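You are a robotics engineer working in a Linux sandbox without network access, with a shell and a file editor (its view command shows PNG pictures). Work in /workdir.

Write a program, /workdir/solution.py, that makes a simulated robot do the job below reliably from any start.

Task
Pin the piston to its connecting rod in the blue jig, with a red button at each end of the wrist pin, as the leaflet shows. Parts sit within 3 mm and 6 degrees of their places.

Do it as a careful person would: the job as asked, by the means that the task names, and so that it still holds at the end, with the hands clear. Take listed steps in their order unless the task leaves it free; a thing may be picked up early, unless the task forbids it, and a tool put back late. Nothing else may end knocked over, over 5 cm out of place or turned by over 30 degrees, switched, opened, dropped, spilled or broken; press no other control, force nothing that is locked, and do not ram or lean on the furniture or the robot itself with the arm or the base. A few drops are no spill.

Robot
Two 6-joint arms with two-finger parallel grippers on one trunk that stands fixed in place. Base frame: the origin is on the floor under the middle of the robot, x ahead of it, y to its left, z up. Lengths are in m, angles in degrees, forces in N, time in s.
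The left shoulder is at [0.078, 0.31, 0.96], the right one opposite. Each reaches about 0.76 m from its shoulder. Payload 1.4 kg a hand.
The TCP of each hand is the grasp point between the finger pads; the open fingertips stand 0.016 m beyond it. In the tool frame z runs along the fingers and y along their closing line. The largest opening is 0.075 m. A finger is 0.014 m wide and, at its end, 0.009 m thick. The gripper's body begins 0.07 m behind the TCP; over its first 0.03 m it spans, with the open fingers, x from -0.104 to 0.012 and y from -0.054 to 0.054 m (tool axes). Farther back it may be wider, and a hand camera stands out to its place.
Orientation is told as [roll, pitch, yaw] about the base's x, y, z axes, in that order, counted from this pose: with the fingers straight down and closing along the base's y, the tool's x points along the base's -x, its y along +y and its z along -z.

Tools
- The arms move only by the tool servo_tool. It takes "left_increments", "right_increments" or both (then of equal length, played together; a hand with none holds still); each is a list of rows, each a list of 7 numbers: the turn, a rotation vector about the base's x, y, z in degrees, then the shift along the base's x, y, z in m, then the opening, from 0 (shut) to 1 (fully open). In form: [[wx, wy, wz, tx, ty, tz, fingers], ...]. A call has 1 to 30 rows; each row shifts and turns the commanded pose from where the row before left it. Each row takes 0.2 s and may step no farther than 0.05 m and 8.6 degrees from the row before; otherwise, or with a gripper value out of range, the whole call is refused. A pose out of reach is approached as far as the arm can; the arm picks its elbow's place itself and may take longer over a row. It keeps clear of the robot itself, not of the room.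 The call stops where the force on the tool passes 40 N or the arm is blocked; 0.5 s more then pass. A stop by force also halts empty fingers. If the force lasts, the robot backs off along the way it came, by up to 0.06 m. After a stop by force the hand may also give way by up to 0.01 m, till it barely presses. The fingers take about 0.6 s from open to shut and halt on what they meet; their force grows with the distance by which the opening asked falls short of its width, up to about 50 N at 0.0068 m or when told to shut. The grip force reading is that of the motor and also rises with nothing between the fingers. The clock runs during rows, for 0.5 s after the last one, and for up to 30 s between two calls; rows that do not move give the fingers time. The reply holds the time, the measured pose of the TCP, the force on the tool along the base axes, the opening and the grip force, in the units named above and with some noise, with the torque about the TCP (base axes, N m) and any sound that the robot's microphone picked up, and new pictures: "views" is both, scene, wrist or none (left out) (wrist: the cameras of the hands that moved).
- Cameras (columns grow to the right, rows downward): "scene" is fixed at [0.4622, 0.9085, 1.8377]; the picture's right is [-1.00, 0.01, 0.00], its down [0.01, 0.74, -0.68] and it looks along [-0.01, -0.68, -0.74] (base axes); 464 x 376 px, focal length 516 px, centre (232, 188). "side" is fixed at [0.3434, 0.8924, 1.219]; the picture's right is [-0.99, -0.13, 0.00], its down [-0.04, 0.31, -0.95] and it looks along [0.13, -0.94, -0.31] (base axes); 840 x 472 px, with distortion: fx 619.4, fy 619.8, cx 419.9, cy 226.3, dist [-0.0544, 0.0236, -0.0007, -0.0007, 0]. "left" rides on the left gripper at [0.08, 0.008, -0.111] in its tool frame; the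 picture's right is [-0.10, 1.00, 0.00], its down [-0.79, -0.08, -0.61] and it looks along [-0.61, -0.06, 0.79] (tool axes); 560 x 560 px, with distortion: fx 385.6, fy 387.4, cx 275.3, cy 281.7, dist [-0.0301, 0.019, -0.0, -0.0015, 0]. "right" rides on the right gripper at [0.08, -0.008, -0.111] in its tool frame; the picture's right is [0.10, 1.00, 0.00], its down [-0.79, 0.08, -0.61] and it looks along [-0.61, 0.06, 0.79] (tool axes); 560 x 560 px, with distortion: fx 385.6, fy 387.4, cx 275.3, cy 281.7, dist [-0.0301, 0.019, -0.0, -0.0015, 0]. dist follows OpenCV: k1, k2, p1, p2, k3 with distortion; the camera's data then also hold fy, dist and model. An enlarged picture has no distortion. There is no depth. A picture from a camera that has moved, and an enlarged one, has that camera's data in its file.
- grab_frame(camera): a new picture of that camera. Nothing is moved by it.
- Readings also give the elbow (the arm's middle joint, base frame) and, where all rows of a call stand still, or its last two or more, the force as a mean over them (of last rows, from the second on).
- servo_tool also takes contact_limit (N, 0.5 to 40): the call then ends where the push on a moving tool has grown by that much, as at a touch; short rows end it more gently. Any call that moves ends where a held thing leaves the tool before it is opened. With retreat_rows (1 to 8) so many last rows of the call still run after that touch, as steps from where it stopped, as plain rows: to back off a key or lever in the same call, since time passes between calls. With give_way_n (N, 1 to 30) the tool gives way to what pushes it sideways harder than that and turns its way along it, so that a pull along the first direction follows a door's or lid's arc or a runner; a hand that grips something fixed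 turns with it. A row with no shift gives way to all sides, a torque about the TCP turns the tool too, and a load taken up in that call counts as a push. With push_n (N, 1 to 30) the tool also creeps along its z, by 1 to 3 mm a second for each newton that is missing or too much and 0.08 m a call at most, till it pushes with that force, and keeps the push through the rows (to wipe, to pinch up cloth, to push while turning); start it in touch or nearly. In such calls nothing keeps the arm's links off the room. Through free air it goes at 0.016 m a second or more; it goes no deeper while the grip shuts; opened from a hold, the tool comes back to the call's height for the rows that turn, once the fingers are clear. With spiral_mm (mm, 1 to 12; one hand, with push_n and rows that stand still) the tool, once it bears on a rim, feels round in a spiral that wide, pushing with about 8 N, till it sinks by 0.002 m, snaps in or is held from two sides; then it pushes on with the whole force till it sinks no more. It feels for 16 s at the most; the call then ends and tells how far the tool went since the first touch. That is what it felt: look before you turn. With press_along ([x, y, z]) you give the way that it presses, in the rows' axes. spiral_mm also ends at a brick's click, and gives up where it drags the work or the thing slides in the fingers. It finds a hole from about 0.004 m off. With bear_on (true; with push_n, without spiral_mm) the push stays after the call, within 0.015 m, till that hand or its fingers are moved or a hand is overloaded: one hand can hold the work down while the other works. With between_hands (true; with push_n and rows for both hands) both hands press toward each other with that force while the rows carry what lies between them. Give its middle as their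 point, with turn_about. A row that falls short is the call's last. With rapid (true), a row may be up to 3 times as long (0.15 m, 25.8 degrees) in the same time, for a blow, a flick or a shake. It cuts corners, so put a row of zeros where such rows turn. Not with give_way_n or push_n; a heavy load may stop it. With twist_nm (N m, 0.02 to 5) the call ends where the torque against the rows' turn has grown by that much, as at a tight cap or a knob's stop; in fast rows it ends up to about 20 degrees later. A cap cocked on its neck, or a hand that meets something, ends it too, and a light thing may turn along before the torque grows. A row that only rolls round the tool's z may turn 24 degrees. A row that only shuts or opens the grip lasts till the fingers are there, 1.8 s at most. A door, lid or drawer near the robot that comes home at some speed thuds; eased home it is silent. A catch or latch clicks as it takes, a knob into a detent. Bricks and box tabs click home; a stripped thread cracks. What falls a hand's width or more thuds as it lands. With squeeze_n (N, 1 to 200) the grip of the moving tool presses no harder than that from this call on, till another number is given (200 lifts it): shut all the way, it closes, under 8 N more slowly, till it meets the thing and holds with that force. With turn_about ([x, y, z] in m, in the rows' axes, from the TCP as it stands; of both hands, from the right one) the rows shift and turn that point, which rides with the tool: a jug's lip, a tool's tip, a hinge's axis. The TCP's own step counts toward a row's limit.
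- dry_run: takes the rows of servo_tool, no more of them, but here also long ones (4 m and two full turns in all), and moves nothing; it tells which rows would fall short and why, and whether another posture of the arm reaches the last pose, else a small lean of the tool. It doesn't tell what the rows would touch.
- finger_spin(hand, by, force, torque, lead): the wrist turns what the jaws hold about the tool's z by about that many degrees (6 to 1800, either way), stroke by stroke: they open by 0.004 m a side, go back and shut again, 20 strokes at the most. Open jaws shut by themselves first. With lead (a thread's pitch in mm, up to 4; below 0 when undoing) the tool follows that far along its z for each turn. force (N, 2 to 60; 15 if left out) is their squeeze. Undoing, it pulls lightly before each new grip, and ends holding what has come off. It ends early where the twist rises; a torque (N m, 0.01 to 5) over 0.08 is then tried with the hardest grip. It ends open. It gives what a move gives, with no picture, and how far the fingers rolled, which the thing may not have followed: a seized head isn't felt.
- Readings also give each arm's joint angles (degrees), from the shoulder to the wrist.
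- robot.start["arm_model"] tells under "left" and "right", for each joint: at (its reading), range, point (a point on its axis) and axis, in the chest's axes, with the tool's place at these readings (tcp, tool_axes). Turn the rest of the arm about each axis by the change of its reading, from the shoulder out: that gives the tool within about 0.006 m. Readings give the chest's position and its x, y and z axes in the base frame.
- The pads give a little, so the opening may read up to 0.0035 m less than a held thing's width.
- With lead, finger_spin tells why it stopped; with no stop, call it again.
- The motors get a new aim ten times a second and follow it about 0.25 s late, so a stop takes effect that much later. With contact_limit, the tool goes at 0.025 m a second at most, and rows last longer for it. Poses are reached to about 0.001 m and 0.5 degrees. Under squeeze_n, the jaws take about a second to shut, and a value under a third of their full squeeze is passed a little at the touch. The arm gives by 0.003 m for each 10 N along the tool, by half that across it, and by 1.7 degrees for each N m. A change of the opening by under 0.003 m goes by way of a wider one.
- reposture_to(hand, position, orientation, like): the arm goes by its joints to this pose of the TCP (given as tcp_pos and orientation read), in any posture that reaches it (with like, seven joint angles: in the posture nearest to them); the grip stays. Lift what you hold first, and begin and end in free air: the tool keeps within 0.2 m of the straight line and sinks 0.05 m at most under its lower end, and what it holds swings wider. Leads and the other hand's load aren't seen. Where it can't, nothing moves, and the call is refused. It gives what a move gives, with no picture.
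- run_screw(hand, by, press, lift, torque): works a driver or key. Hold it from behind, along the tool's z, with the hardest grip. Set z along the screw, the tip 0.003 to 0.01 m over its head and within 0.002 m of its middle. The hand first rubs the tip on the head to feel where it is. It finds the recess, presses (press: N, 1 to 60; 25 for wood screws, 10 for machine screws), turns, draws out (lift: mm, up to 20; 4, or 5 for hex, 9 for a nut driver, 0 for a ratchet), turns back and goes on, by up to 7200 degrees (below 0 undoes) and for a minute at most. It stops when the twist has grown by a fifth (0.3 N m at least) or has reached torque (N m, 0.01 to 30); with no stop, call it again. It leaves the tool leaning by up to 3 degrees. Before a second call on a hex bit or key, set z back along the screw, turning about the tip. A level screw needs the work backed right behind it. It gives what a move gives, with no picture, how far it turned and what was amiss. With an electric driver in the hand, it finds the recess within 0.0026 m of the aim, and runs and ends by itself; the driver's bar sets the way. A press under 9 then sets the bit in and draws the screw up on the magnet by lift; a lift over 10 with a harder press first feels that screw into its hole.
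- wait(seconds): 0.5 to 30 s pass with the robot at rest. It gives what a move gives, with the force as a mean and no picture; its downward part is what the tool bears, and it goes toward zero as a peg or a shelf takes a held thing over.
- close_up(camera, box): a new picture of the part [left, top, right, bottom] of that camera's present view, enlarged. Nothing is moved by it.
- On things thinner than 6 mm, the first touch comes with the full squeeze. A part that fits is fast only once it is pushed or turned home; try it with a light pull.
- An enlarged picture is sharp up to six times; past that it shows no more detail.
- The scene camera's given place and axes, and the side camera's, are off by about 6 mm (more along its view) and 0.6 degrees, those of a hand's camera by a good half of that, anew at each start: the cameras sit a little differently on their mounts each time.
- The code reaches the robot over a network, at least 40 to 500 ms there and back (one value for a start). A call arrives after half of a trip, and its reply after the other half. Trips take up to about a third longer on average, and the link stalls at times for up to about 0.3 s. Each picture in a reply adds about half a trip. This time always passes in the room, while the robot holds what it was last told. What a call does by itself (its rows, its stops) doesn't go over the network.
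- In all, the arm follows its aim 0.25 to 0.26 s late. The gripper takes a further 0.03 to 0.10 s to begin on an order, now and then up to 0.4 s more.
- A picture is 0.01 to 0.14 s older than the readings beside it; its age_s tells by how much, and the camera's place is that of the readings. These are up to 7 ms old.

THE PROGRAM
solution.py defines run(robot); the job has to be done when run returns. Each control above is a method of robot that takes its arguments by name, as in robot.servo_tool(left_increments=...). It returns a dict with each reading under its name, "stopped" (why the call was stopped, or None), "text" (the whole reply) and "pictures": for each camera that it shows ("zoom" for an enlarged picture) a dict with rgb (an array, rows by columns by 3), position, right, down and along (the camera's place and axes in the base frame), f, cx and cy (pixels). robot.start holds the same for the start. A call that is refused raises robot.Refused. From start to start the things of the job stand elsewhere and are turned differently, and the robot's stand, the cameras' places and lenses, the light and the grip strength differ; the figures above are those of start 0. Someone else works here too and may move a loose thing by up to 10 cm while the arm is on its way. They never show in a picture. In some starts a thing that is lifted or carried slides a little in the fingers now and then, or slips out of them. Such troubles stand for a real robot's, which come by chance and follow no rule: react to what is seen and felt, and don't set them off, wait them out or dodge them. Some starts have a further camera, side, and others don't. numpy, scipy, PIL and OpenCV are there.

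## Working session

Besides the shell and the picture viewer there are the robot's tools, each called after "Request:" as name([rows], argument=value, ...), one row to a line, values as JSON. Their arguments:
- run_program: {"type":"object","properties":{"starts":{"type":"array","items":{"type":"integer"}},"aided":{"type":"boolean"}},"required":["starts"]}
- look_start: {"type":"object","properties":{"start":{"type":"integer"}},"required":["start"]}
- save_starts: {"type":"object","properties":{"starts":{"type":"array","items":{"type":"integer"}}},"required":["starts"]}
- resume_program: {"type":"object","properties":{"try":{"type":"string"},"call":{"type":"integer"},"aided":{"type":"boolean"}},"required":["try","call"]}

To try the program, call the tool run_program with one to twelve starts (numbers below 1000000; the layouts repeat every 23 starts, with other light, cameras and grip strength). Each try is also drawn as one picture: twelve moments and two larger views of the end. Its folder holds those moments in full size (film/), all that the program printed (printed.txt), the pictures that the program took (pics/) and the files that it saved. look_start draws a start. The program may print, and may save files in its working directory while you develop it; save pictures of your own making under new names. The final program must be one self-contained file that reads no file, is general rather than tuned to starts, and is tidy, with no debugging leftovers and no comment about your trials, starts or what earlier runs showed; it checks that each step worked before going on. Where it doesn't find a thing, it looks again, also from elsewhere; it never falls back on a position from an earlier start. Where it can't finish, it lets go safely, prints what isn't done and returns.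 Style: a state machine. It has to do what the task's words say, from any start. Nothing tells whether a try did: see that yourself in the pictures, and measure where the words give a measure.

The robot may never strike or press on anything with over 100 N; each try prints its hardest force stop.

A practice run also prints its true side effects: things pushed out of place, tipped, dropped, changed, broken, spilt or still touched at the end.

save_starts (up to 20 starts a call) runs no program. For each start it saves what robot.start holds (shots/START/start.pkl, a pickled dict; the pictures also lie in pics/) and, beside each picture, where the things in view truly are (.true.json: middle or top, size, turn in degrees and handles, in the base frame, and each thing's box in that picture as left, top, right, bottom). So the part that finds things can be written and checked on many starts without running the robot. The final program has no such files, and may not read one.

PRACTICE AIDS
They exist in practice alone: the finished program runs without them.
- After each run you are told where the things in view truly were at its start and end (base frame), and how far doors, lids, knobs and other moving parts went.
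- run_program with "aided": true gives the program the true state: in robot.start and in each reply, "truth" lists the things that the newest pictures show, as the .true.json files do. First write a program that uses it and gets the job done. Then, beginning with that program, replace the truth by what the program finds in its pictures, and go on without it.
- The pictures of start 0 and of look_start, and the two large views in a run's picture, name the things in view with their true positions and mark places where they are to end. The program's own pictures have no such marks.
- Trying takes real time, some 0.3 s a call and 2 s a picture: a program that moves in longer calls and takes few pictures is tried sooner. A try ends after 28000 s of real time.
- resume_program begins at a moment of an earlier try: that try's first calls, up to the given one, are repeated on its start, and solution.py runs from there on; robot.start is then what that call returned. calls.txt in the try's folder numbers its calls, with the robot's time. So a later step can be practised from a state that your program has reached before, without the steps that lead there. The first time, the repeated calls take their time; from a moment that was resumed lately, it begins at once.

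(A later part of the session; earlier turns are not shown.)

```bash
cd /workdir; cat src/60_plan.py
```

```text
# ---------------------------------------------------------------- grips and routes

class Grip:
    """The hand's pose in a thing's frame, and the thing's width between the fingers (mm)."""

    def __init__(self, T, width, cost=0.0):
        self.T, self.width, self.cost = T, width, cost
        self.opening = min(round(width + 16), FULL_OPENING)


def pinch(contact, closing, pointing, depth, width, cost):
    """The grip whose fingertips reach depth beyond a point midway between the pads."""
    return Grip(pose((contact + (depth - 16) * pointing) * MM, np.c_[np.cross(closing, pointing), closing, pointing]), width, cost)


def fan(contact, closing, depth, width, slants, cost=0.0, up=Z):
    """Grips from above, slanted about the closing line, with the hand either way round."""
    return [pinch(np.array(contact), g * closing, turn(closing, a) @ -up, depth, width, cost + (a / 60) ** 2) for a in slants for g in (1, -1)]


def plug_grips(lowest):
    """Grips on a round part that leave it free below the level lowest."""
    grips = []
    for a in (0, 15, 25, 35, 45, 55, 65, 75, 90):
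        s, c = np.sin(np.radians(a)), np.cos(np.radians(a))
        depth = np.clip(7 * c / max(s, 0.1), 6, 12)
        grips += fan((0, 0, lowest + depth * c + 7 * s), Y, depth, 23.3, [a])
    return grips


def slants(most):
    return np.arange(-most, most + 1, 10)


def encloses(kind, grip):
    """Whether the hand fits round the thing."""
    balls = hand_balls(round(grip.width + 5))
    return (kind.shape.distance(apply(grip.T, balls[:, :3])) > balls[:, 3] - 0.5 * MM).all()


GRIPS = {BUTTON: plug_grips(-1.5), PIN: plug_grips(11),
         PISTON: fan((-9.5, 0, 26), X, 12, 57.4, slants(60)) + fan((2, 0, 43), Y, 7, 38.2, range(-40, 71, 10), 4)
         + fan((-8.6, 47, 0), X, 8, 59.1, (-20, 0, 20), 12, Y) + fan((12, 0, 31.5), Z, 7, 36.7, (-20, 0, 20), 12, X),
         ROD: fan((90, 0, 2), Y, 8, 24.7, slants(50)) + fan((70, 0, 2), Y, 8, 23, slants(50), 2)
         + [grip for g in (1, -1) for grip in fan((149.2, -42 * g, 4.5), X, 7, 49.6, g * np.array([0, 10, 20, 30, 35, 40, 50]), 3)]}
LYING = [(turn(Y, 90), yaws(180, 30), 4)]
PARKING = {BUTTON: [(FLAT, [0], 0), (turn(Y, 15), yaws(360, 45), 2)] + LYING, PIN: [(FLAT, [0], 0)] + LYING,
           PISTON: [(turn(X, roll), yaws(360, 30), roll > 0) for roll in (0, 65, 90, 115)] + [(turn(Y, -90), yaws(180, 30), 1)],
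           ROD: [(FLAT, yaws(360, 20), 0)]}
HOVER = 0.05


def nearest(kind, T, goal):
    """The pose that looks the same as goal and is turned least from T."""
    if len(kind.twins) > 2:
        return pose(goal[:3, 3], swing(T[:3, 2], np.sign(T[:3, 2] @ goal[:3, 2]) * goal[:3, 2]) @ T[:3, :3])
    return max(goal @ kind.twins, key=lambda twin: np.trace(twin.T[:3, :3] @ T[:3, :3]))


def backed(T, distance):
    """A hand's pose drawn back and up."""
    return moved(T, distance * unit(Z - T[:3, 2]))


def overlap(balls, others):
    """The least distance between two sets of balls."""
    return (cdist(balls[:, :3], others[:, :3]) - balls[:, 3:] - others[:, 3]).min()


class Planner:
    """Chooses grips, places to change grip, places to look from and ways between them."""

    def __init__(self, world):
        self.world = world

    def clearance(self, balls, skip=()):
        """How far the balls stay from the table and from what stands on it."""
        points, radii = balls[:, :3], balls[:, 3]
        least = (np.minimum(points[:, 2] - TABLE + 0.002, self.world.ground.distance(points)) - radii).min()
        for thing in self.world.things:
            near = np.linalg.norm(points - apply(thing.T, thing.shape.middle), axis=1) - radii < thing.shape.radius + min(least, 0.04)
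            if near.any() and thing not in skip:
                least = min(least, (thing.distance(points[near]) - radii[near]).min())
        return least

    def bulk(self, arm, q):
        """Balls on the arm and on what it holds."""
        if arm.held is None:
            return arm.balls(q)
        corners = arm.held.shape.corners
        corners = apply(arm.pose_at(q) @ arm.held.value, corners[::1 + len(corners) // 70])
        return np.vstack([np.c_[corners, np.zeros(len(corners))], arm.balls(q)])

    # ------------------------------------------------------------ from grip to grip

    def parking(self, thing):
        """Poses on bare table in which the thing could be put down, with their costs."""
        kind, ground = thing.kind, self.world.ground
        free = ground.bare & ground.open & ~ground.footprints([t for t in self.world.things if t is not thing])
        room = ndimage.distance_transform_edt(np.pad(free, 1))[1:-1, 1:-1] * CELL
        cells, spots = lattice(*REGION, CELL, TABLE), []
        ease = np.minimum(room.ravel() - min(kind.shape.radius, 0.06), 0.06) - 0.1 * abs(cells[:, 0] - 0.42) - 0.03 * abs(cells[:, 1])
        ease[(room.ravel() < min(kind.shape.radius, 0.045) + 0.02) | (cells[:, 0] > 0.66)] = -np.inf
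        while len(spots) < 14 and ease.max() > -np.inf:
            spots.append(cells[ease.argmax()])
            ease[np.linalg.norm(cells - spots[-1], axis=1) < 0.07] = -np.inf
        stops, corners = [], kind.shape.corners[::1 + len(kind.shape.corners) // 60]
        for spot, (rest, turns, cost) in itertools.product(spots, PARKING[kind]):
            for yaw in turns:
                R = turn(Z, yaw) @ rest
                T = pose(spot - R @ kind.shape.middle * [1, 1, 0] + kind.height(R) * Z, R)
                margin = ground.read(room, apply(T, corners)).min()
                if margin > 0.018:
                    stops.append((T, cost + 60 * max(0.05 - margin, 0)))
        return stops

    def cramp(self, arm, thing, T, width, shifts):
        """The cost of having the hand at T and at some shifts from it, for want of room."""
        q, margins = arm.solve(np.array([backed(T, d) for d in (HOVER, 0.02, 0.01)] + [moved(T, shift) for shift in shifts]))
        if margins.min() < 2:
            return np.inf
        least = min(self.clearance(arm.balls(joints, width), [thing]) - spare for joints, spare in zip(q, [0.008, 0.003, 0, 0, 0]))
        return np.inf if least < -0.002 else 6 * ramp(least, 0.008, -0.002) ** 2 + 6 * ramp(margins[3], 14, 2) ** 2

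    def route(self, thing, goal, entry, shunned=()):
        """The easiest legs (arm, grip, pose taken at, pose left at) that bring a thing to its goal.

        It comes in from the shift entry. If an arm holds it, the first leg keeps that grip."""
        arms, kind, grips = self.world.arms, thing.kind, [grip for grip in GRIPS[thing.kind] if encloses(thing.kind, grip)]
        holder = next((arm for arm in arms if arm.held is thing), None)
        if holder:
            grips.append(Grip(inv(thing.value), holder.width))
        poses, fees = (np.array(column) for column in zip((thing.T, 0), (goal, 0), *self.parking(thing)))
        hands = kind.twins @ np.array([grip.T for grip in grips])[:, None]
        margins = np.array([[arm.solve(T @ hands)[1] for arm in arms] for T in poses])
        slope = (poses[:, None, None, 2] * hands[..., 2]).sum(-1)
        costs = 4 * ramp(margins, 20, 3) ** 2 + np.array([grip.cost for grip in grips])[:, None] + fees[:, None, None, None]
        costs[(margins < 3) | (slope[:, None] > -0.3)] = np.inf
        if kind is ROD:  # its eye is hard to watch for a camera that looks along it from behind, or past an arm that reaches across
            across = np.array([(arm.chain.points[0] - goal[:3, 3]) @ goal[:3, 0] < 0 for arm in arms])
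            costs[1] += 15 * (hands[..., 0, 2] < -0.57) + 10 * across[:, None, None]
        checked = np.zeros(costs.shape, bool)
        if holder:
            costs[:, :, -1] += np.where(np.array(arms) == holder, 0, np.inf)[:, None]
            costs[0], checked[0] = np.inf, True
            costs[0, arms.index(holder), -1, 0] = 0
        for arm, T in shunned:
            costs[0, arms.index(arm)] += 4 * (np.abs(thing.T @ hands - T).max((2, 3)) < 0.2)
        best = costs.min(3).reshape(len(poses), -1)
        for _ in range(3000):
            legs = self.cheapest(best, bool(holder))
            visits = [(stop, *divmod(hold, len(grips))) for start, end, hold in legs for stop in (start, end)]
            visits = [(*visit, costs[visit].argmin()) for visit in visits]
            fresh = [visit for visit in visits if not checked[visit]]
            if not fresh:
                return [(arms[a], grips[g], poses[i] @ kind.twins[k], poses[j] @ kind.twins[m])
                        for (i, a, g, k), (j, _, _, m) in zip(visits[::2], visits[1::2])]
            for visit in fresh:
                stop, a, g, k = visit
                width, shifts = (grips[g].width + 10, [entry, 0 * Z]) if stop == 1 else (grips[g].opening, [0 * Z])
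                T = poses[stop] @ hands[g, k]
                q = arms[a].solve(T)[0]
                sag = arms[a].sag(q, arms[a].give(q, kind.weight * Z, apply(inv(hands[g, k]), kind.balance)))
                costs[visit] += self.cramp(arms[a], thing, T, width, shifts) + 6 * ramp(sag, 0.048, 0.064) ** 2
                checked[visit], best[stop, a * len(grips) + g] = True, costs[stop, a, g].min()
        raise Setback(f'no way was found to bring the {kind.name} to its place')

    @staticmethod
    def cheapest(costs, held):
        """Legs (from stop, to stop, hold) from stop 0 to stop 1, given the cost of each hold at each stop."""
        reached, history, totals = np.r_[0, np.full(len(costs) - 1, np.inf)], [], []
        for _ in range(5):
            taking = reached[:, None] + costs
            leaving = taking.min(0) + costs + 6
            history.append((taking, leaving))
            reached = leaving.min(1)
            totals.append(reached[1])
            reached[:2] = np.inf
            if min(totals) < reached.min(initial=np.inf) + 6:
                break
        if min(totals) == np.inf:
            raise Setback('no grip that is within reach leads to the jig')
        legs, end = [], 1
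        for taking, leaving in history[np.argmin(totals)::-1]:
            hold = leaving[end].argmin()
            legs.insert(0, (taking[:, hold].argmin(), end, hold))
            end = legs[0][0]
        return legs

    # ------------------------------------------------------------ from place to place

    def way(self, arm, goal):
        """Joint positions that lead to goal, and by how much they fall short of the room wanted."""
        other, ends, options = self.world.other(arm), np.array([arm.q, goal]), [[goal]]
        poses = [arm.pose_at(q) for q in ends]
        tucked = arm.solve(stance(arm, *REST))[0] * [0, 1, 1, 1, 1, 0]
        for rise in (0.03, 0.07, 0.12, 0.18):
            top = max(T[2, 3] for T in poses) + rise - 0.03
            raised, margins = arm.solve(np.array([moved(T, np.clip(top - T[2, 3], rise / 2, 0.16) * Z) for T in poses]))
            first, last = np.where(margins[:, None] > 2, raised, ends)
            options += [[first, last, goal], [first, *(tucked + q * [1, 0, 0, 0, 0, 0] for q in ends), last, goal]]
        blocker, outcomes = self.bulk(other, other.q), []

        def room(q):
            balls = self.bulk(arm, q)
            balls[-2:, 3] -= 0.02  # next to the shoulder the arm's place is well known
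            return min(self.clearance(balls, [arm.held]), overlap(balls, blocker) - 0.035)

        spare = np.array([room(arm.q), max(room(goal), 0)])
        for stations in sorted(options, key=len):
            least = lack = (0.01 if arm.held else 0.005) * (len(stations) > 3)  # the detour is a last resort
            stations = np.array([arm.q, *stations])
            path = np.vstack([np.linspace(a, b, 2 + int(abs(b - a).max() / 0.06))[1:] for a, b in zip(stations, stations[1:])])
            for q in path:
                wanted = min(0.028, *(spare - 0.003 + 0.06 * abs(q - ends).max(1)))
                lack = max(lack, wanted - room(q))
                if lack > min([0.05] + [o[1] for o in outcomes]):
                    break
            outcomes.append((list(stations[1:]), lack))
            if lack <= max(least, 0.001):
                break
        return min(outcomes, key=lambda outcome: outcome[1])

    def lookout(self, arm, points, busy, shunned, best_dip):
        """Joint positions from which the arm's camera sees the points well, beside the other arm's busy positions."""
        other, focus = self.world.other(arm), points.mean(0)
        blockers = [self.bulk(other, q) for q in busy]
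        screens = [Node(pose(), Balls(other.balls(q)[-62:])) for q in busy] + [Node(other.pose_at(q), other.hand.shape) for q in busy]
        screens += [thing for thing in self.world.things if thing is not other.held]
        spots = np.array(list(itertools.product(yaws(360, 15), (22, 32, 44, 58), (0.24, 0.29, 0.36, 0.45, 0.55))))
        sights = np.array([turn(Z, course) @ turn(Y, dip) @ X for course, dip, _ in spots])
        poses = np.array([tool((0, 0, 0), course, dip - 70) for course, dip, _ in spots])
        eyes = focus - sights * spots[:, 2:]
        poses[:, :3, 3] = eyes - poses[:, :3, :3] @ arm.camera.value[:3, 3]
        joints, margins = arm.solve(poses)
        costs = 4 * spots[:, 2] + abs(spots[:, 1] - best_dip) / 80 + ramp(margins, 15, 4) + 0.15 * abs(joints - arm.q).max(1)
        costs[margins < 4] = np.inf
        for eye in [apply(other.pose_at(busy[-1]), other.camera.value[:3, 3]), *shunned]:
            costs += 2.5 * (sights @ unit(focus - eye)) ** 2
        best, choice = np.inf, None
        for i in np.argsort(costs):
            if costs[i] >= best:
                break
            balls = arm.balls(joints[i], FULL_OPENING)
            if self.clearance(balls) > 0.03 and min(overlap(balls, blocker) for blocker in blockers) > 0.09:
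                line = np.linspace(eyes[i], focus, 12)[:-2]
                hidden = np.any([screen.hides(points, eyes[i], 0.0) for screen in screens], 0).mean()
                cost = costs[i] + 3 * hidden + 3 * (self.world.ground.distance(line).min() < 0.005)
                if cost < best:
                    best, choice = cost, joints[i]
        return choice
```

```bash
cd /workdir; for s in 281 272 261 263; do echo "=========== $s"; ls runs/051_start$s | tr '\n' ' ' | cut -c1-600; echo; grep -E "^==|>>|!!|LOST|route|stock|Setback" runs/051_start$s/log.txt | cut -c1-260 | tail -70; done
```

```text
=========== 281
calls.txt cp_0.pkl cp_109.pkl cp_120.pkl cp_121.pkl cp_137.pkl cp_161.pkl cp_167.pkl cp_169.pkl cp_178.pkl cp_179.pkl cp_195.pkl cp_204.pkl cp_216.pkl cp_218.pkl cp_230.pkl cp_231.pkl cp_268.pkl cp_302.pkl cp_336.pkl cp_38.pkl cp_48.pkl cp_49.pkl cp_61.pkl cp_67.pkl cp_73.pkl cp_75.pkl cp_90.pkl cp_91.pkl film film.png lk_042.pkl lk_044.pkl lk_046.pkl lk_049.pkl lk_056.pkl lk_058.pkl lk_061.pkl lk_064.pkl lk_067.pkl lk_070.pkl lk_075.pkl lk_078.pkl lk_081.pkl lk_083.pkl lk_085.pkl lk_087.pkl lk_091.pkl lk_100.pkl lk_102.pkl lk_109.pkl lk_114.pkl lk_116.pkl lk_118.pkl lk_121.pkl lk_128.pkl lk_1

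== survey #0 t=0 cpu=1 step 0
  stock 322s jig [558.2  80.2 729.6] up0; strip [409.2  58.6 730.6] up0; rod [ 366.3 -222.3  739.4] up0; piston [417.  381.7 767. ] up90; cradle [407.2 202.9 729.8] up0; button [354.2 -81.6 736.6] up2; button [301.   40.6 736.8] up3; pin [340.7  66.8 734.6] up
== choose #38 t=139 cpu=91 step 0
== fetch #38 t=139 cpu=91 step 0
  route 4.2s l w23 (0.35 -0.08 lean 27 to 16)->(0.56 0.08 lean 25 to -44)
== carry #48 t=207 cpu=93 step 0
  route 0.9s l w22 (0.35 -0.08 lean 26 to 15)->(0.56 0.08 lean 25 to -14)
== present #49 t=207 cpu=94 step 0
== enter #61 t=244 cpu=98 step 0
== lower #67 t=255 cpu=99 step 0
== check #73 t=272 cpu=100 step 0
== choose #75 t=272 cpu=100 step 1
== fetch #75 t=272 cpu=100 step 1
  route 1.3s l w37 (0.44 0.36 lean 20 to -133 back)->(0.54 0.25 lean 72 to -39) | l w57 (0.57 0.24 lean 35 to 60 back)->(0.55 0.09 lean 30 to 1)
== carry #90 t=321 cpu=103 step 1
  route 1.1s l w36 (0.44 0.36 lean 20 to -134 back)->(0.54 0.25 lean 72 to -38) | l w57 (0.57 0.24 lean 35 to 60 back)->(0.55 0.09 lean 30 to 1)
== park #91 t=321 cpu=105 step 1
== fetch #109 t=402 cpu=108 step 1
  route 1.6s l w57 (0.56 0.24 lean 30 to 59 back)->(0.56 0.09 lean 30 to 1)
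== carry #120 t=452 cpu=111 step 1
  route 2.7s l w57 (0.56 0.24 lean 30 to 58 back)->(0.56 0.09 lean 27 to 1)
== present #121 t=452 cpu=113 step 1
== enter #137 t=502 cpu=118 step 1
== lower #161 t=548 cpu=126 step 1
== check #167 t=565 cpu=126 step 1
== choose #169 t=565 cpu=127 step 2
== fetch #169 t=565 cpu=127 step 2
  route 0.4s r w50 (0.52 -0.27 lean 35 to 91)->(0.51 -0.07 lean 35 to 1)
== carry #178 t=598 cpu=129 step 2
  route 0.9s r w52 (0.52 -0.26 lean 35 to 91)->(0.51 -0.07 lean 35 to -0)
== present #179 t=598 cpu=130 step 2
== slide #195 t=661 cpu=137 step 2
== centre #204 t=681 cpu=141 step 2
== check #216 t=710 cpu=144 step 2
== choose #218 t=710 cpu=145 step 3
== fetch #218 t=710 cpu=145 step 3
  route 45.7s r w23 (0.36 0.06 lean 3 to 42)->(0.39 -0.09 lean 0 to 30 back) | r w23 (0.41 -0.13 lean 25 to 120 back)->(0.56 0.07 lean 65 to 75)
   !! 229 stopped in row 14 (right hand): the held thing left the tool; the commanded pose is now the measured one None
  >> Setback: the right arm was stopped: stopped in row 14 (right hand): the held thing left the tool; the commanded pose is now the measured one.
== recover #230 t=780 cpu=172 step 3
== survey #231 t=782 cpu=172 step 3
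  stock 80s jig [557.5  77.7 729.7] up0; strip [408.   56.1 731.7] up2; rod [556.3  78.8 793.3] up0; piston [557.1  78.2 793.9] up0; cradle [406.8 201.  729.9] up0; button [557.2  78.  753.9] up1; button [300.2  39.  736.7] up2; pin [337.5  74.  734. ] up91;
== choose #268 t=924 cpu=227 step 3
== fetch #268 t=924 cpu=227 step 3
  >> Setback: no grip that is within reach leads to the jig.
== recover #268 t=924 cpu=232 step 3
== choose #268 t=924 cpu=232 step 3
== fetch #268 t=924 cpu=232 step 3
  >> Setback: no grip that is within reach leads to the jig.
== recover #268 t=924 cpu=238 step 3
== survey #268 t=924 cpu=238 step 3
  stock 12s jig [557.3  77.8 729.7] up0; strip [407.8  56.3 731.5] up2; rod [556.1  78.9 793.3] up0; piston [556.8  78.3 794. ] up0; cradle [406.5 201.  729.9] up0; button [557.   78.1 753.9] up1; button [299.9  38.9 737. ] up2; pin [337.3  74.3 734.5] up91;
== choose #302 t=1075 cpu=252 step 3
== fetch #302 t=1075 cpu=252 step 3
  >> Setback: no grip that is within reach leads to the jig.
== recover #302 t=1075 cpu=257 step 3
== choose #302 t=1075 cpu=257 step 3
== fetch #302 t=1075 cpu=257 step 3
  >> Setback: no grip that is within reach leads to the jig.
== recover #302 t=1075 cpu=262 step 3
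== choose #302 t=1075 cpu=262 step 3
== fetch #302 t=1075 cpu=262 step 3
  >> Setback: no grip that is within reach leads to the jig.
== recover #302 t=1075 cpu=267 step 3
== survey #302 t=1075 cpu=267 step 3
  stock 12s jig [557.   77.8 729.6] up0; strip [407.5  56.4 731.6] up2; rod [555.8  79.  793.3] up0; piston [556.6  78.4 793.9] up0; cradle [406.2 201.  729.9] up0; button [556.7  78.1 753.9] up1; button [299.6  38.9 737.1] up2; pin [337.   74.3 734.4] up91;
== choose #336 t=1228 cpu=279 step 3
== fetch #336 t=1228 cpu=279 step 3
  >> Setback: no grip that is within reach leads to the jig.
== recover #336 t=1228 cpu=284 step 3
=========== 272
calls.txt cp_0.pkl cp_102.pkl cp_103.pkl cp_121.pkl cp_132.pkl cp_133.pkl cp_151.pkl cp_160.pkl cp_166.pkl cp_168.pkl cp_178.pkl cp_179.pkl cp_184.pkl cp_185.pkl cp_221.pkl cp_231.pkl cp_232.pkl cp_258.pkl cp_279.pkl cp_282.pkl cp_283.pkl cp_288.pkl cp_290.pkl cp_291.pkl cp_293.pkl cp_296.pkl cp_298.pkl cp_300.pkl cp_38.pkl cp_49.pkl cp_50.pkl cp_65.pkl cp_80.pkl cp_86.pkl cp_88.pkl film film.png lk_041.pkl lk_044.pkl lk_046.pkl lk_050.pkl lk_059.pkl lk_061.pkl lk_065.pkl lk_068.pkl lk_071.pkl lk_074.pkl lk_077.pkl lk_080.pkl lk_083.pkl lk_088.pkl lk_091.pkl lk_093.pkl lk_095.pkl lk_097.pkl lk

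== survey #0 t=0 cpu=1 step 0
  stock 342s jig [502.7 -30.8 729.6] up0; strip [353.3 -49.1 730.7] up0; rod [ 296.6 -339.6  741.2] up0; piston [369.7 215.3 766.3] up90; cradle [354.8  95.4 729.8] up0; button [290.1 -31.1 737.8] up0; button [ 370.1 -158.7  738. ] up2; pin [427.4  22.5 760.3]
== choose #38 t=142 cpu=98 step 0
== fetch #38 t=142 cpu=98 step 0
  route 3.4s r w23 (0.29 -0.03 lean 25 to 50)->(0.50 -0.03 lean 25 to -16)
== carry #49 t=211 cpu=101 step 0
  route 0.9s r w21 (0.29 -0.03 lean 25 to 50)->(0.50 -0.03 lean 25 to -0)
== present #50 t=211 cpu=102 step 0
== enter #65 t=266 cpu=106 step 0
== lower #80 t=293 cpu=110 step 0
== check #86 t=310 cpu=110 step 0
== choose #88 t=310 cpu=111 step 1
== fetch #88 t=310 cpu=111 step 1
  route 2.4s l w37 (0.37 0.18 lean 20 to 174 back)->(0.46 0.11 lean 72 to -39) | l w57 (0.49 0.10 lean 25 to 60 back)->(0.50 -0.02 lean 40 to -1)
== carry #102 t=361 cpu=115 step 1
  route 1.2s l w36 (0.37 0.18 lean 19 to 172 back)->(0.46 0.11 lean 72 to -38) | l w57 (0.49 0.10 lean 25 to 60 back)->(0.50 -0.02 lean 40 to -1)
== park #103 t=361 cpu=116 step 1
== fetch #121 t=443 cpu=120 step 1
  route 1.3s l w57 (0.48 0.10 lean 19 to 60 back)->(0.50 -0.03 lean 40 to -1)
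== carry #132 t=492 cpu=123 step 1
  route 1.5s l w57 (0.48 0.10 lean 20 to 61 back)->(0.50 -0.02 lean 40 to -1)
== present #133 t=492 cpu=125 step 1
== enter #151 t=544 cpu=131 step 1
== lower #160 t=561 cpu=134 step 1
== check #166 t=579 cpu=135 step 1
== choose #168 t=579 cpu=136 step 2
== fetch #168 t=579 cpu=136 step 2
  route 0.3s r w23 (0.36 -0.34 lean 0 to -134 back)->(0.50 -0.10 lean 0 to 150 back)
== carry #178 t=614 cpu=138 step 2
  route 0.3s r w23 (0.36 -0.34 lean 1 to -117 back)->(0.50 -0.10 lean 0 to 136 back)
== present #179 t=614 cpu=138 step 2
   !! 183 stopped in row 18 (right hand): the held thing left the tool; the commanded pose is now the measured one None
  >> Setback: the right arm was stopped: stopped in row 18 (right hand): the held thing left the tool; the commanded pose is now the measured one.
== recover #184 t=638 cpu=141 step 2
== survey #185 t=640 cpu=141 step 2
  stock 36s jig [503.2 -35.2 729.3] up0; strip [353.4 -52.1 731. ] up0; piston [502.6 -34.2 793.5] up0; cradle [356.5  92.6 729.8] up0; button [502.7 -35.  753.7] up1; button [ 369.2 -162.   738.1] up2; pin [428.1  18.9 760.5] up0; rod [ 285.3 -343.9  741.8] u
== choose #221 t=775 cpu=163 step 2
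== fetch #221 t=775 cpu=163 step 2
  route 0.3s r w23 (0.36 -0.34 lean 0 to -124 back)->(0.50 -0.10 lean 0 to -171)
== carry #231 t=828 cpu=164 step 2
  route 0.4s r w23 (0.35 -0.34 lean 1 to -123 back)->(0.50 -0.10 lean 0 to -145)
== present #232 t=828 cpu=165 step 2
== slide #258 t=902 cpu=176 step 2
  >> Setback: the right arm cannot reach its aim.
== recover #279 t=946 cpu=185 step 2
== carry #282 t=961 cpu=185 step 2
  route 0.5s r w23 (0.50 -0.14 lean 18 to -94)->(0.31 -0.25 lean 28 to -81) | r w25 (0.31 -0.28 lean 10 to 100)->(0.50 -0.13 lean 10 to 89)
== park #283 t=961 cpu=186 step 2
  >> Setback: the rod has turned in the fingers.
== recover #288 t=984 cpu=188 step 2
== carry #290 t=993 cpu=188 step 2
  >> Setback: no grip that is within reach leads to the jig.
== recover #291 t=993 cpu=190 step 2
== put_back #293 t=1003 cpu=190 step 2
  >> Setback: the right arm has no free way.
== recover #296 t=1020 cpu=194 step 2
== put_back #298 t=1029 cpu=195 step 2
  >> Setback: the right arm has no free way.
== recover #298 t=1029 cpu=199 step 2
== put_back #300 t=1041 cpu=199 step 2
  >> Setback: the right arm has no free way.
== recover #300 t=1041 cpu=203 step 2
=========== 261
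calls.txt cp_0.pkl cp_105.pkl cp_111.pkl cp_118.pkl cp_120.pkl cp_134.pkl cp_135.pkl cp_148.pkl cp_157.pkl cp_166.pkl cp_168.pkl cp_182.pkl cp_183.pkl cp_188.pkl cp_189.pkl cp_226.pkl cp_260.pkl cp_294.pkl cp_38.pkl cp_47.pkl cp_48.pkl cp_60.pkl cp_66.pkl cp_72.pkl cp_74.pkl cp_77.pkl cp_78.pkl cp_90.pkl cp_91.pkl film film.png lk_041.pkl lk_043.pkl lk_045.pkl lk_048.pkl lk_055.pkl lk_057.pkl lk_060.pkl lk_063.pkl lk_066.pkl lk_069.pkl lk_074.pkl lk_077.pkl lk_082.pkl lk_085.pkl lk_087.pkl lk_091.pkl lk_099.pkl lk_101.pkl lk_105.pkl lk_108.pkl lk_111.pkl lk_114.pkl lk_120.pkl lk_126.pkl lk_129

== choose #38 t=140 cpu=86 step 0
== fetch #38 t=140 cpu=86 step 0
  route 2.3s l w23 (0.49 0.20 lean 23 to -99)->(0.52 0.07 lean 25 to -46)
== carry #47 t=205 cpu=88 step 0
  route 0.9s l w22 (0.49 0.20 lean 25 to -103)->(0.52 0.07 lean 25 to -16)
== present #48 t=205 cpu=90 step 0
== enter #60 t=245 cpu=97 step 0
== lower #66 t=256 cpu=99 step 0
== check #72 t=273 cpu=100 step 0
== choose #74 t=273 cpu=100 step 1
== fetch #74 t=273 cpu=100 step 1
  route 1.7s l w57 (0.30 0.37 lean 25 to 125 back)->(0.51 0.31 lean 0 to 0 back) | l w57 (0.51 0.31 lean 20 to 90)->(0.52 0.08 lean 20 to -1)
  >> Setback: the piston has moved.
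== recover #77 t=287 cpu=105 step 1
== choose #78 t=296 cpu=105 step 1
== fetch #78 t=296 cpu=105 step 1
  route 2.2s l w59 (0.30 0.32 lean 20 to -58 back)->(0.47 0.08 lean 70 to -1)
== carry #90 t=342 cpu=108 step 1
  route 1.0s l w59 (0.31 0.32 lean 20 to -55 back)->(0.46 0.08 lean 70 to -0)
== present #91 t=342 cpu=109 step 1
== enter #105 t=386 cpu=112 step 1
== lower #111 t=397 cpu=114 step 1
== check #118 t=418 cpu=115 step 1
== choose #120 t=418 cpu=116 step 2
== fetch #120 t=418 cpu=116 step 2
  route 0.9s r w25 (0.35 -0.13 lean 30 to 26)->(0.52 -0.02 lean 30 to 89)
== carry #134 t=475 cpu=119 step 2
  route 0.4s r w25 (0.35 -0.12 lean 30 to 26)->(0.52 -0.02 lean 30 to 90)
== present #135 t=475 cpu=120 step 2
== slide #148 t=520 cpu=126 step 2
== centre #157 t=539 cpu=129 step 2
== check #166 t=562 cpu=131 step 2
== choose #168 t=562 cpu=133 step 3
== fetch #168 t=562 cpu=133 step 3
  route 2.0s l w23 (0.43 0.09 lean 25 to -88)->(0.52 0.07 lean 25 to -31)
== carry #182 t=621 cpu=139 step 3
  route 0.5s l w22 (0.43 0.09 lean 25 to -88)->(0.52 0.07 lean 25 to -28)
== present #183 t=621 cpu=140 step 3
  >> Setback: test drop.
== recover #188 t=641 cpu=141 step 3
== survey #189 t=644 cpu=141 step 3
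  stock 73s jig [518.7  72.  729.5] up0; strip [369.1  54.9 731. ] up1; rod [518.2  71.6 793.3] up0; piston [518.4  71.6 794.2] up179; cradle [370.7 198.3 730. ] up0; button [518.5  72.3 754.3] up1; button [402.7   0.7 741.4] up24; pin [625.1 120.9 745.2] up83
== choose #226 t=782 cpu=190 step 3
== fetch #226 t=782 cpu=190 step 3
  >> Setback: no grip that is within reach leads to the jig.
== recover #226 t=782 cpu=194 step 3
== choose #226 t=782 cpu=194 step 3
== fetch #226 t=782 cpu=194 step 3
  >> Setback: no grip that is within reach leads to the jig.
== recover #226 t=782 cpu=197 step 3
== survey #226 t=782 cpu=197 step 3
  stock 25s jig [518.6  72.  729.5] up0; strip [368.9  54.8 731.2] up1; rod [518.   71.7 793.4] up0; piston [518.2  71.5 794.1] up180; cradle [370.7 198.4 730. ] up0; button [518.3  72.3 754.3] up1; button [402.5   0.8 741.5] up24; pin [624.6 120.4 745.4] up82
== choose #260 t=931 cpu=216 step 3
== fetch #260 t=931 cpu=216 step 3
  >> Setback: no grip that is within reach leads to the jig.
== recover #260 t=931 cpu=220 step 3
== choose #260 t=931 cpu=220 step 3
== fetch #260 t=931 cpu=220 step 3
  >> Setback: no grip that is within reach leads to the jig.
== recover #260 t=931 cpu=224 step 3
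== choose #260 t=931 cpu=224 step 3
== fetch #260 t=931 cpu=224 step 3
  >> Setback: no grip that is within reach leads to the jig.
== recover #260 t=931 cpu=228 step 3
== survey #260 t=931 cpu=228 step 3
  stock 23s jig [518.3  71.9 729.5] up0; strip [368.6  54.7 731.2] up1; rod [517.8  71.7 793.3] up0; piston [517.8  71.5 794.1] up180; cradle [370.4 198.4 729.9] up0; button [518.   72.3 754.3] up1; button [402.2   0.8 741.5] up24; pin [624.2 120.5 745.4] up82
== choose #294 t=1084 cpu=244 step 3
== fetch #294 t=1084 cpu=244 step 3
  >> Setback: no grip that is within reach leads to the jig.
== recover #294 t=1084 cpu=248 step 3
=========== 263
calls.txt cp_0.pkl cp_112.pkl cp_124.pkl cp_125.pkl cp_137.pkl cp_164.pkl cp_170.pkl cp_172.pkl cp_184.pkl cp_185.pkl cp_224.pkl cp_235.pkl cp_236.pkl cp_248.pkl cp_263.pkl cp_272.pkl cp_274.pkl cp_285.pkl cp_286.pkl cp_299.pkl cp_317.pkl cp_327.pkl cp_329.pkl cp_340.pkl cp_341.pkl cp_346.pkl cp_350.pkl cp_352.pkl cp_355.pkl cp_357.pkl cp_38.pkl cp_395.pkl cp_429.pkl cp_463.pkl cp_50.pkl cp_51.pkl cp_65.pkl cp_71.pkl cp_77.pkl cp_79.pkl cp_93.pkl cp_94.pkl film film.png lk_041.pkl lk_043.pkl lk_045.pkl lk_047.pkl lk_051.pkl lk_059.pkl lk_061.pkl lk_065.pkl lk_068.pkl lk_071.pkl lk_074.pkl lk_0

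  route 1.1s l w57 (0.54 0.26 lean 20 to 59 back)->(0.56 0.03 lean 40 to 0)
== present #125 t=446 cpu=113 step 1
== enter #137 t=485 cpu=117 step 1
== lower #164 t=531 cpu=125 step 1
== check #170 t=548 cpu=126 step 1
== choose #172 t=548 cpu=127 step 2
== fetch #172 t=548 cpu=127 step 2
  route 0.7s r w50 (0.40 -0.36 lean 30 to -38)->(0.52 -0.13 lean 30 to -0)
   !! 183 stopped in row 1 (right hand): the held thing left the tool; the commanded pose is now the measured one None
  >> Setback: the right arm was stopped: stopped in row 1 (right hand): the held thing left the tool; the commanded pose is now the measured one.
== recover #184 t=584 cpu=129 step 2
== survey #185 t=586 cpu=129 step 2
  stock 32s jig [565.8  21.  729.5] up0; strip [416.2   1.5 730.8] up0; piston [564.8  21.8 794.1] up0; cradle [416.6 146.1 729.7] up0; button [565.2  21.4 753.9] up0; button [318.6  64.4 737.5] up2; pin [321.5 -97.8 759.7] up1; rod [ 534.4 -271.8  739.9] up0;
== choose #224 t=734 cpu=150 step 2
== fetch #224 t=734 cpu=150 step 2
  route 0.8s r w50 (0.41 -0.36 lean 35 to -38)->(0.52 -0.13 lean 35 to -0)
== carry #235 t=791 cpu=152 step 2
  route 0.5s r w51 (0.40 -0.36 lean 36 to -39)->(0.52 -0.13 lean 35 to -1)
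== present #236 t=791 cpu=152 step 2
== slide #248 t=828 cpu=157 step 2
== centre #263 t=857 cpu=163 step 2
== check #272 t=879 cpu=165 step 2
== choose #274 t=879 cpu=167 step 3
== fetch #274 t=879 cpu=167 step 3
  route 2.2s l w23 (0.32 -0.10 lean 35 to -132)->(0.56 0.02 lean 35 to -29)
== carry #285 t=926 cpu=171 step 3
  route 1.5s l w22 (0.32 -0.10 lean 35 to -132)->(0.56 0.02 lean 35 to -26)
== present #286 t=926 cpu=173 step 3
== enter #299 t=969 cpu=177 step 3
== lower #317 t=1000 cpu=184 step 3
== check #327 t=1028 cpu=186 step 3
== choose #329 t=1028 cpu=188 step 4
== fetch #329 t=1028 cpu=188 step 4
  route 5.5s l w23 (0.32 0.07 lean 34 to -124)->(0.56 0.02 lean 35 to -45)
== carry #340 t=1073 cpu=193 step 4
  route 0.8s l w22 (0.32 0.07 lean 36 to -126)->(0.56 0.02 lean 35 to -30)
== present #341 t=1073 cpu=194 step 4
  >> Setback: test drop.
== recover #346 t=1097 cpu=194 step 4
== check #350 t=1109 cpu=194 step 4
== review #352 t=1109 cpu=196 step 4
== check #355 t=1122 cpu=196 step 4
  >> Setback: no button sits in the top of the bore.
== recover #357 t=1122 cpu=198 step 4
== survey #357 t=1122 cpu=198 step 4
  stock 50s jig [566.7  21.2 729.6] up0; strip [417.    1.6 730.9] up1; piston [565.7  21.2 793.7] up0; cradle [417.2 145.7 729.8] up0; button [565.3  21.3 753.9] up0; pin [565.9  21.4 793.4] up0; rod [565.7  21.8 792.8] up0; button [ 734.8 -124.2  842.7] up69
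== choose #395 t=1264 cpu=246 step 4
== fetch #395 t=1264 cpu=246 step 4
  >> Setback: no grip that is within reach leads to the jig.
== recover #395 t=1264 cpu=248 step 4
== survey #395 t=1264 cpu=248 step 4
  stock 10s jig [566.4  21.1 729.5] up0; strip [416.6   1.6 731.1] up1; piston [565.4  21.2 793.6] up0; cradle [417.  145.7 729.8] up0; button [565.   21.3 753.9] up0; pin [565.9  21.4 793.4] up0; rod [565.4  21.8 792.7] up0; button [ 734.5 -124.2  842.8] up71
== choose #429 t=1415 cpu=259 step 4
== fetch #429 t=1415 cpu=259 step 4
  >> Setback: no grip that is within reach leads to the jig.
== recover #429 t=1415 cpu=260 step 4
== choose #429 t=1415 cpu=261 step 4
== fetch #429 t=1415 cpu=261 step 4
  >> Setback: no grip that is within reach leads to the jig.
== recover #429 t=1415 cpu=262 step 4
== choose #429 t=1415 cpu=262 step 4
== fetch #429 t=1415 cpu=262 step 4
  >> Setback: no grip that is within reach leads to the jig.
== recover #429 t=1415 cpu=264 step 4
== survey #429 t=1415 cpu=264 step 4
  stock 11s jig [566.4  21.2 729.4] up0; strip [416.7   1.7 731.1] up1; piston [565.4  21.3 793.6] up0; cradle [417.  145.9 729.8] up0; button [565.   21.3 753.9] up0; pin [565.9  21.4 793.4] up0; rod [565.5  21.9 792.8] up0; button [ 734.6 -124.5  842.6] up71
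== choose #463 t=1546 cpu=277 step 4
== fetch #463 t=1546 cpu=277 step 4
  >> Setback: no grip that is within reach leads to the jig.
== recover #463 t=1546 cpu=278 step 4
```

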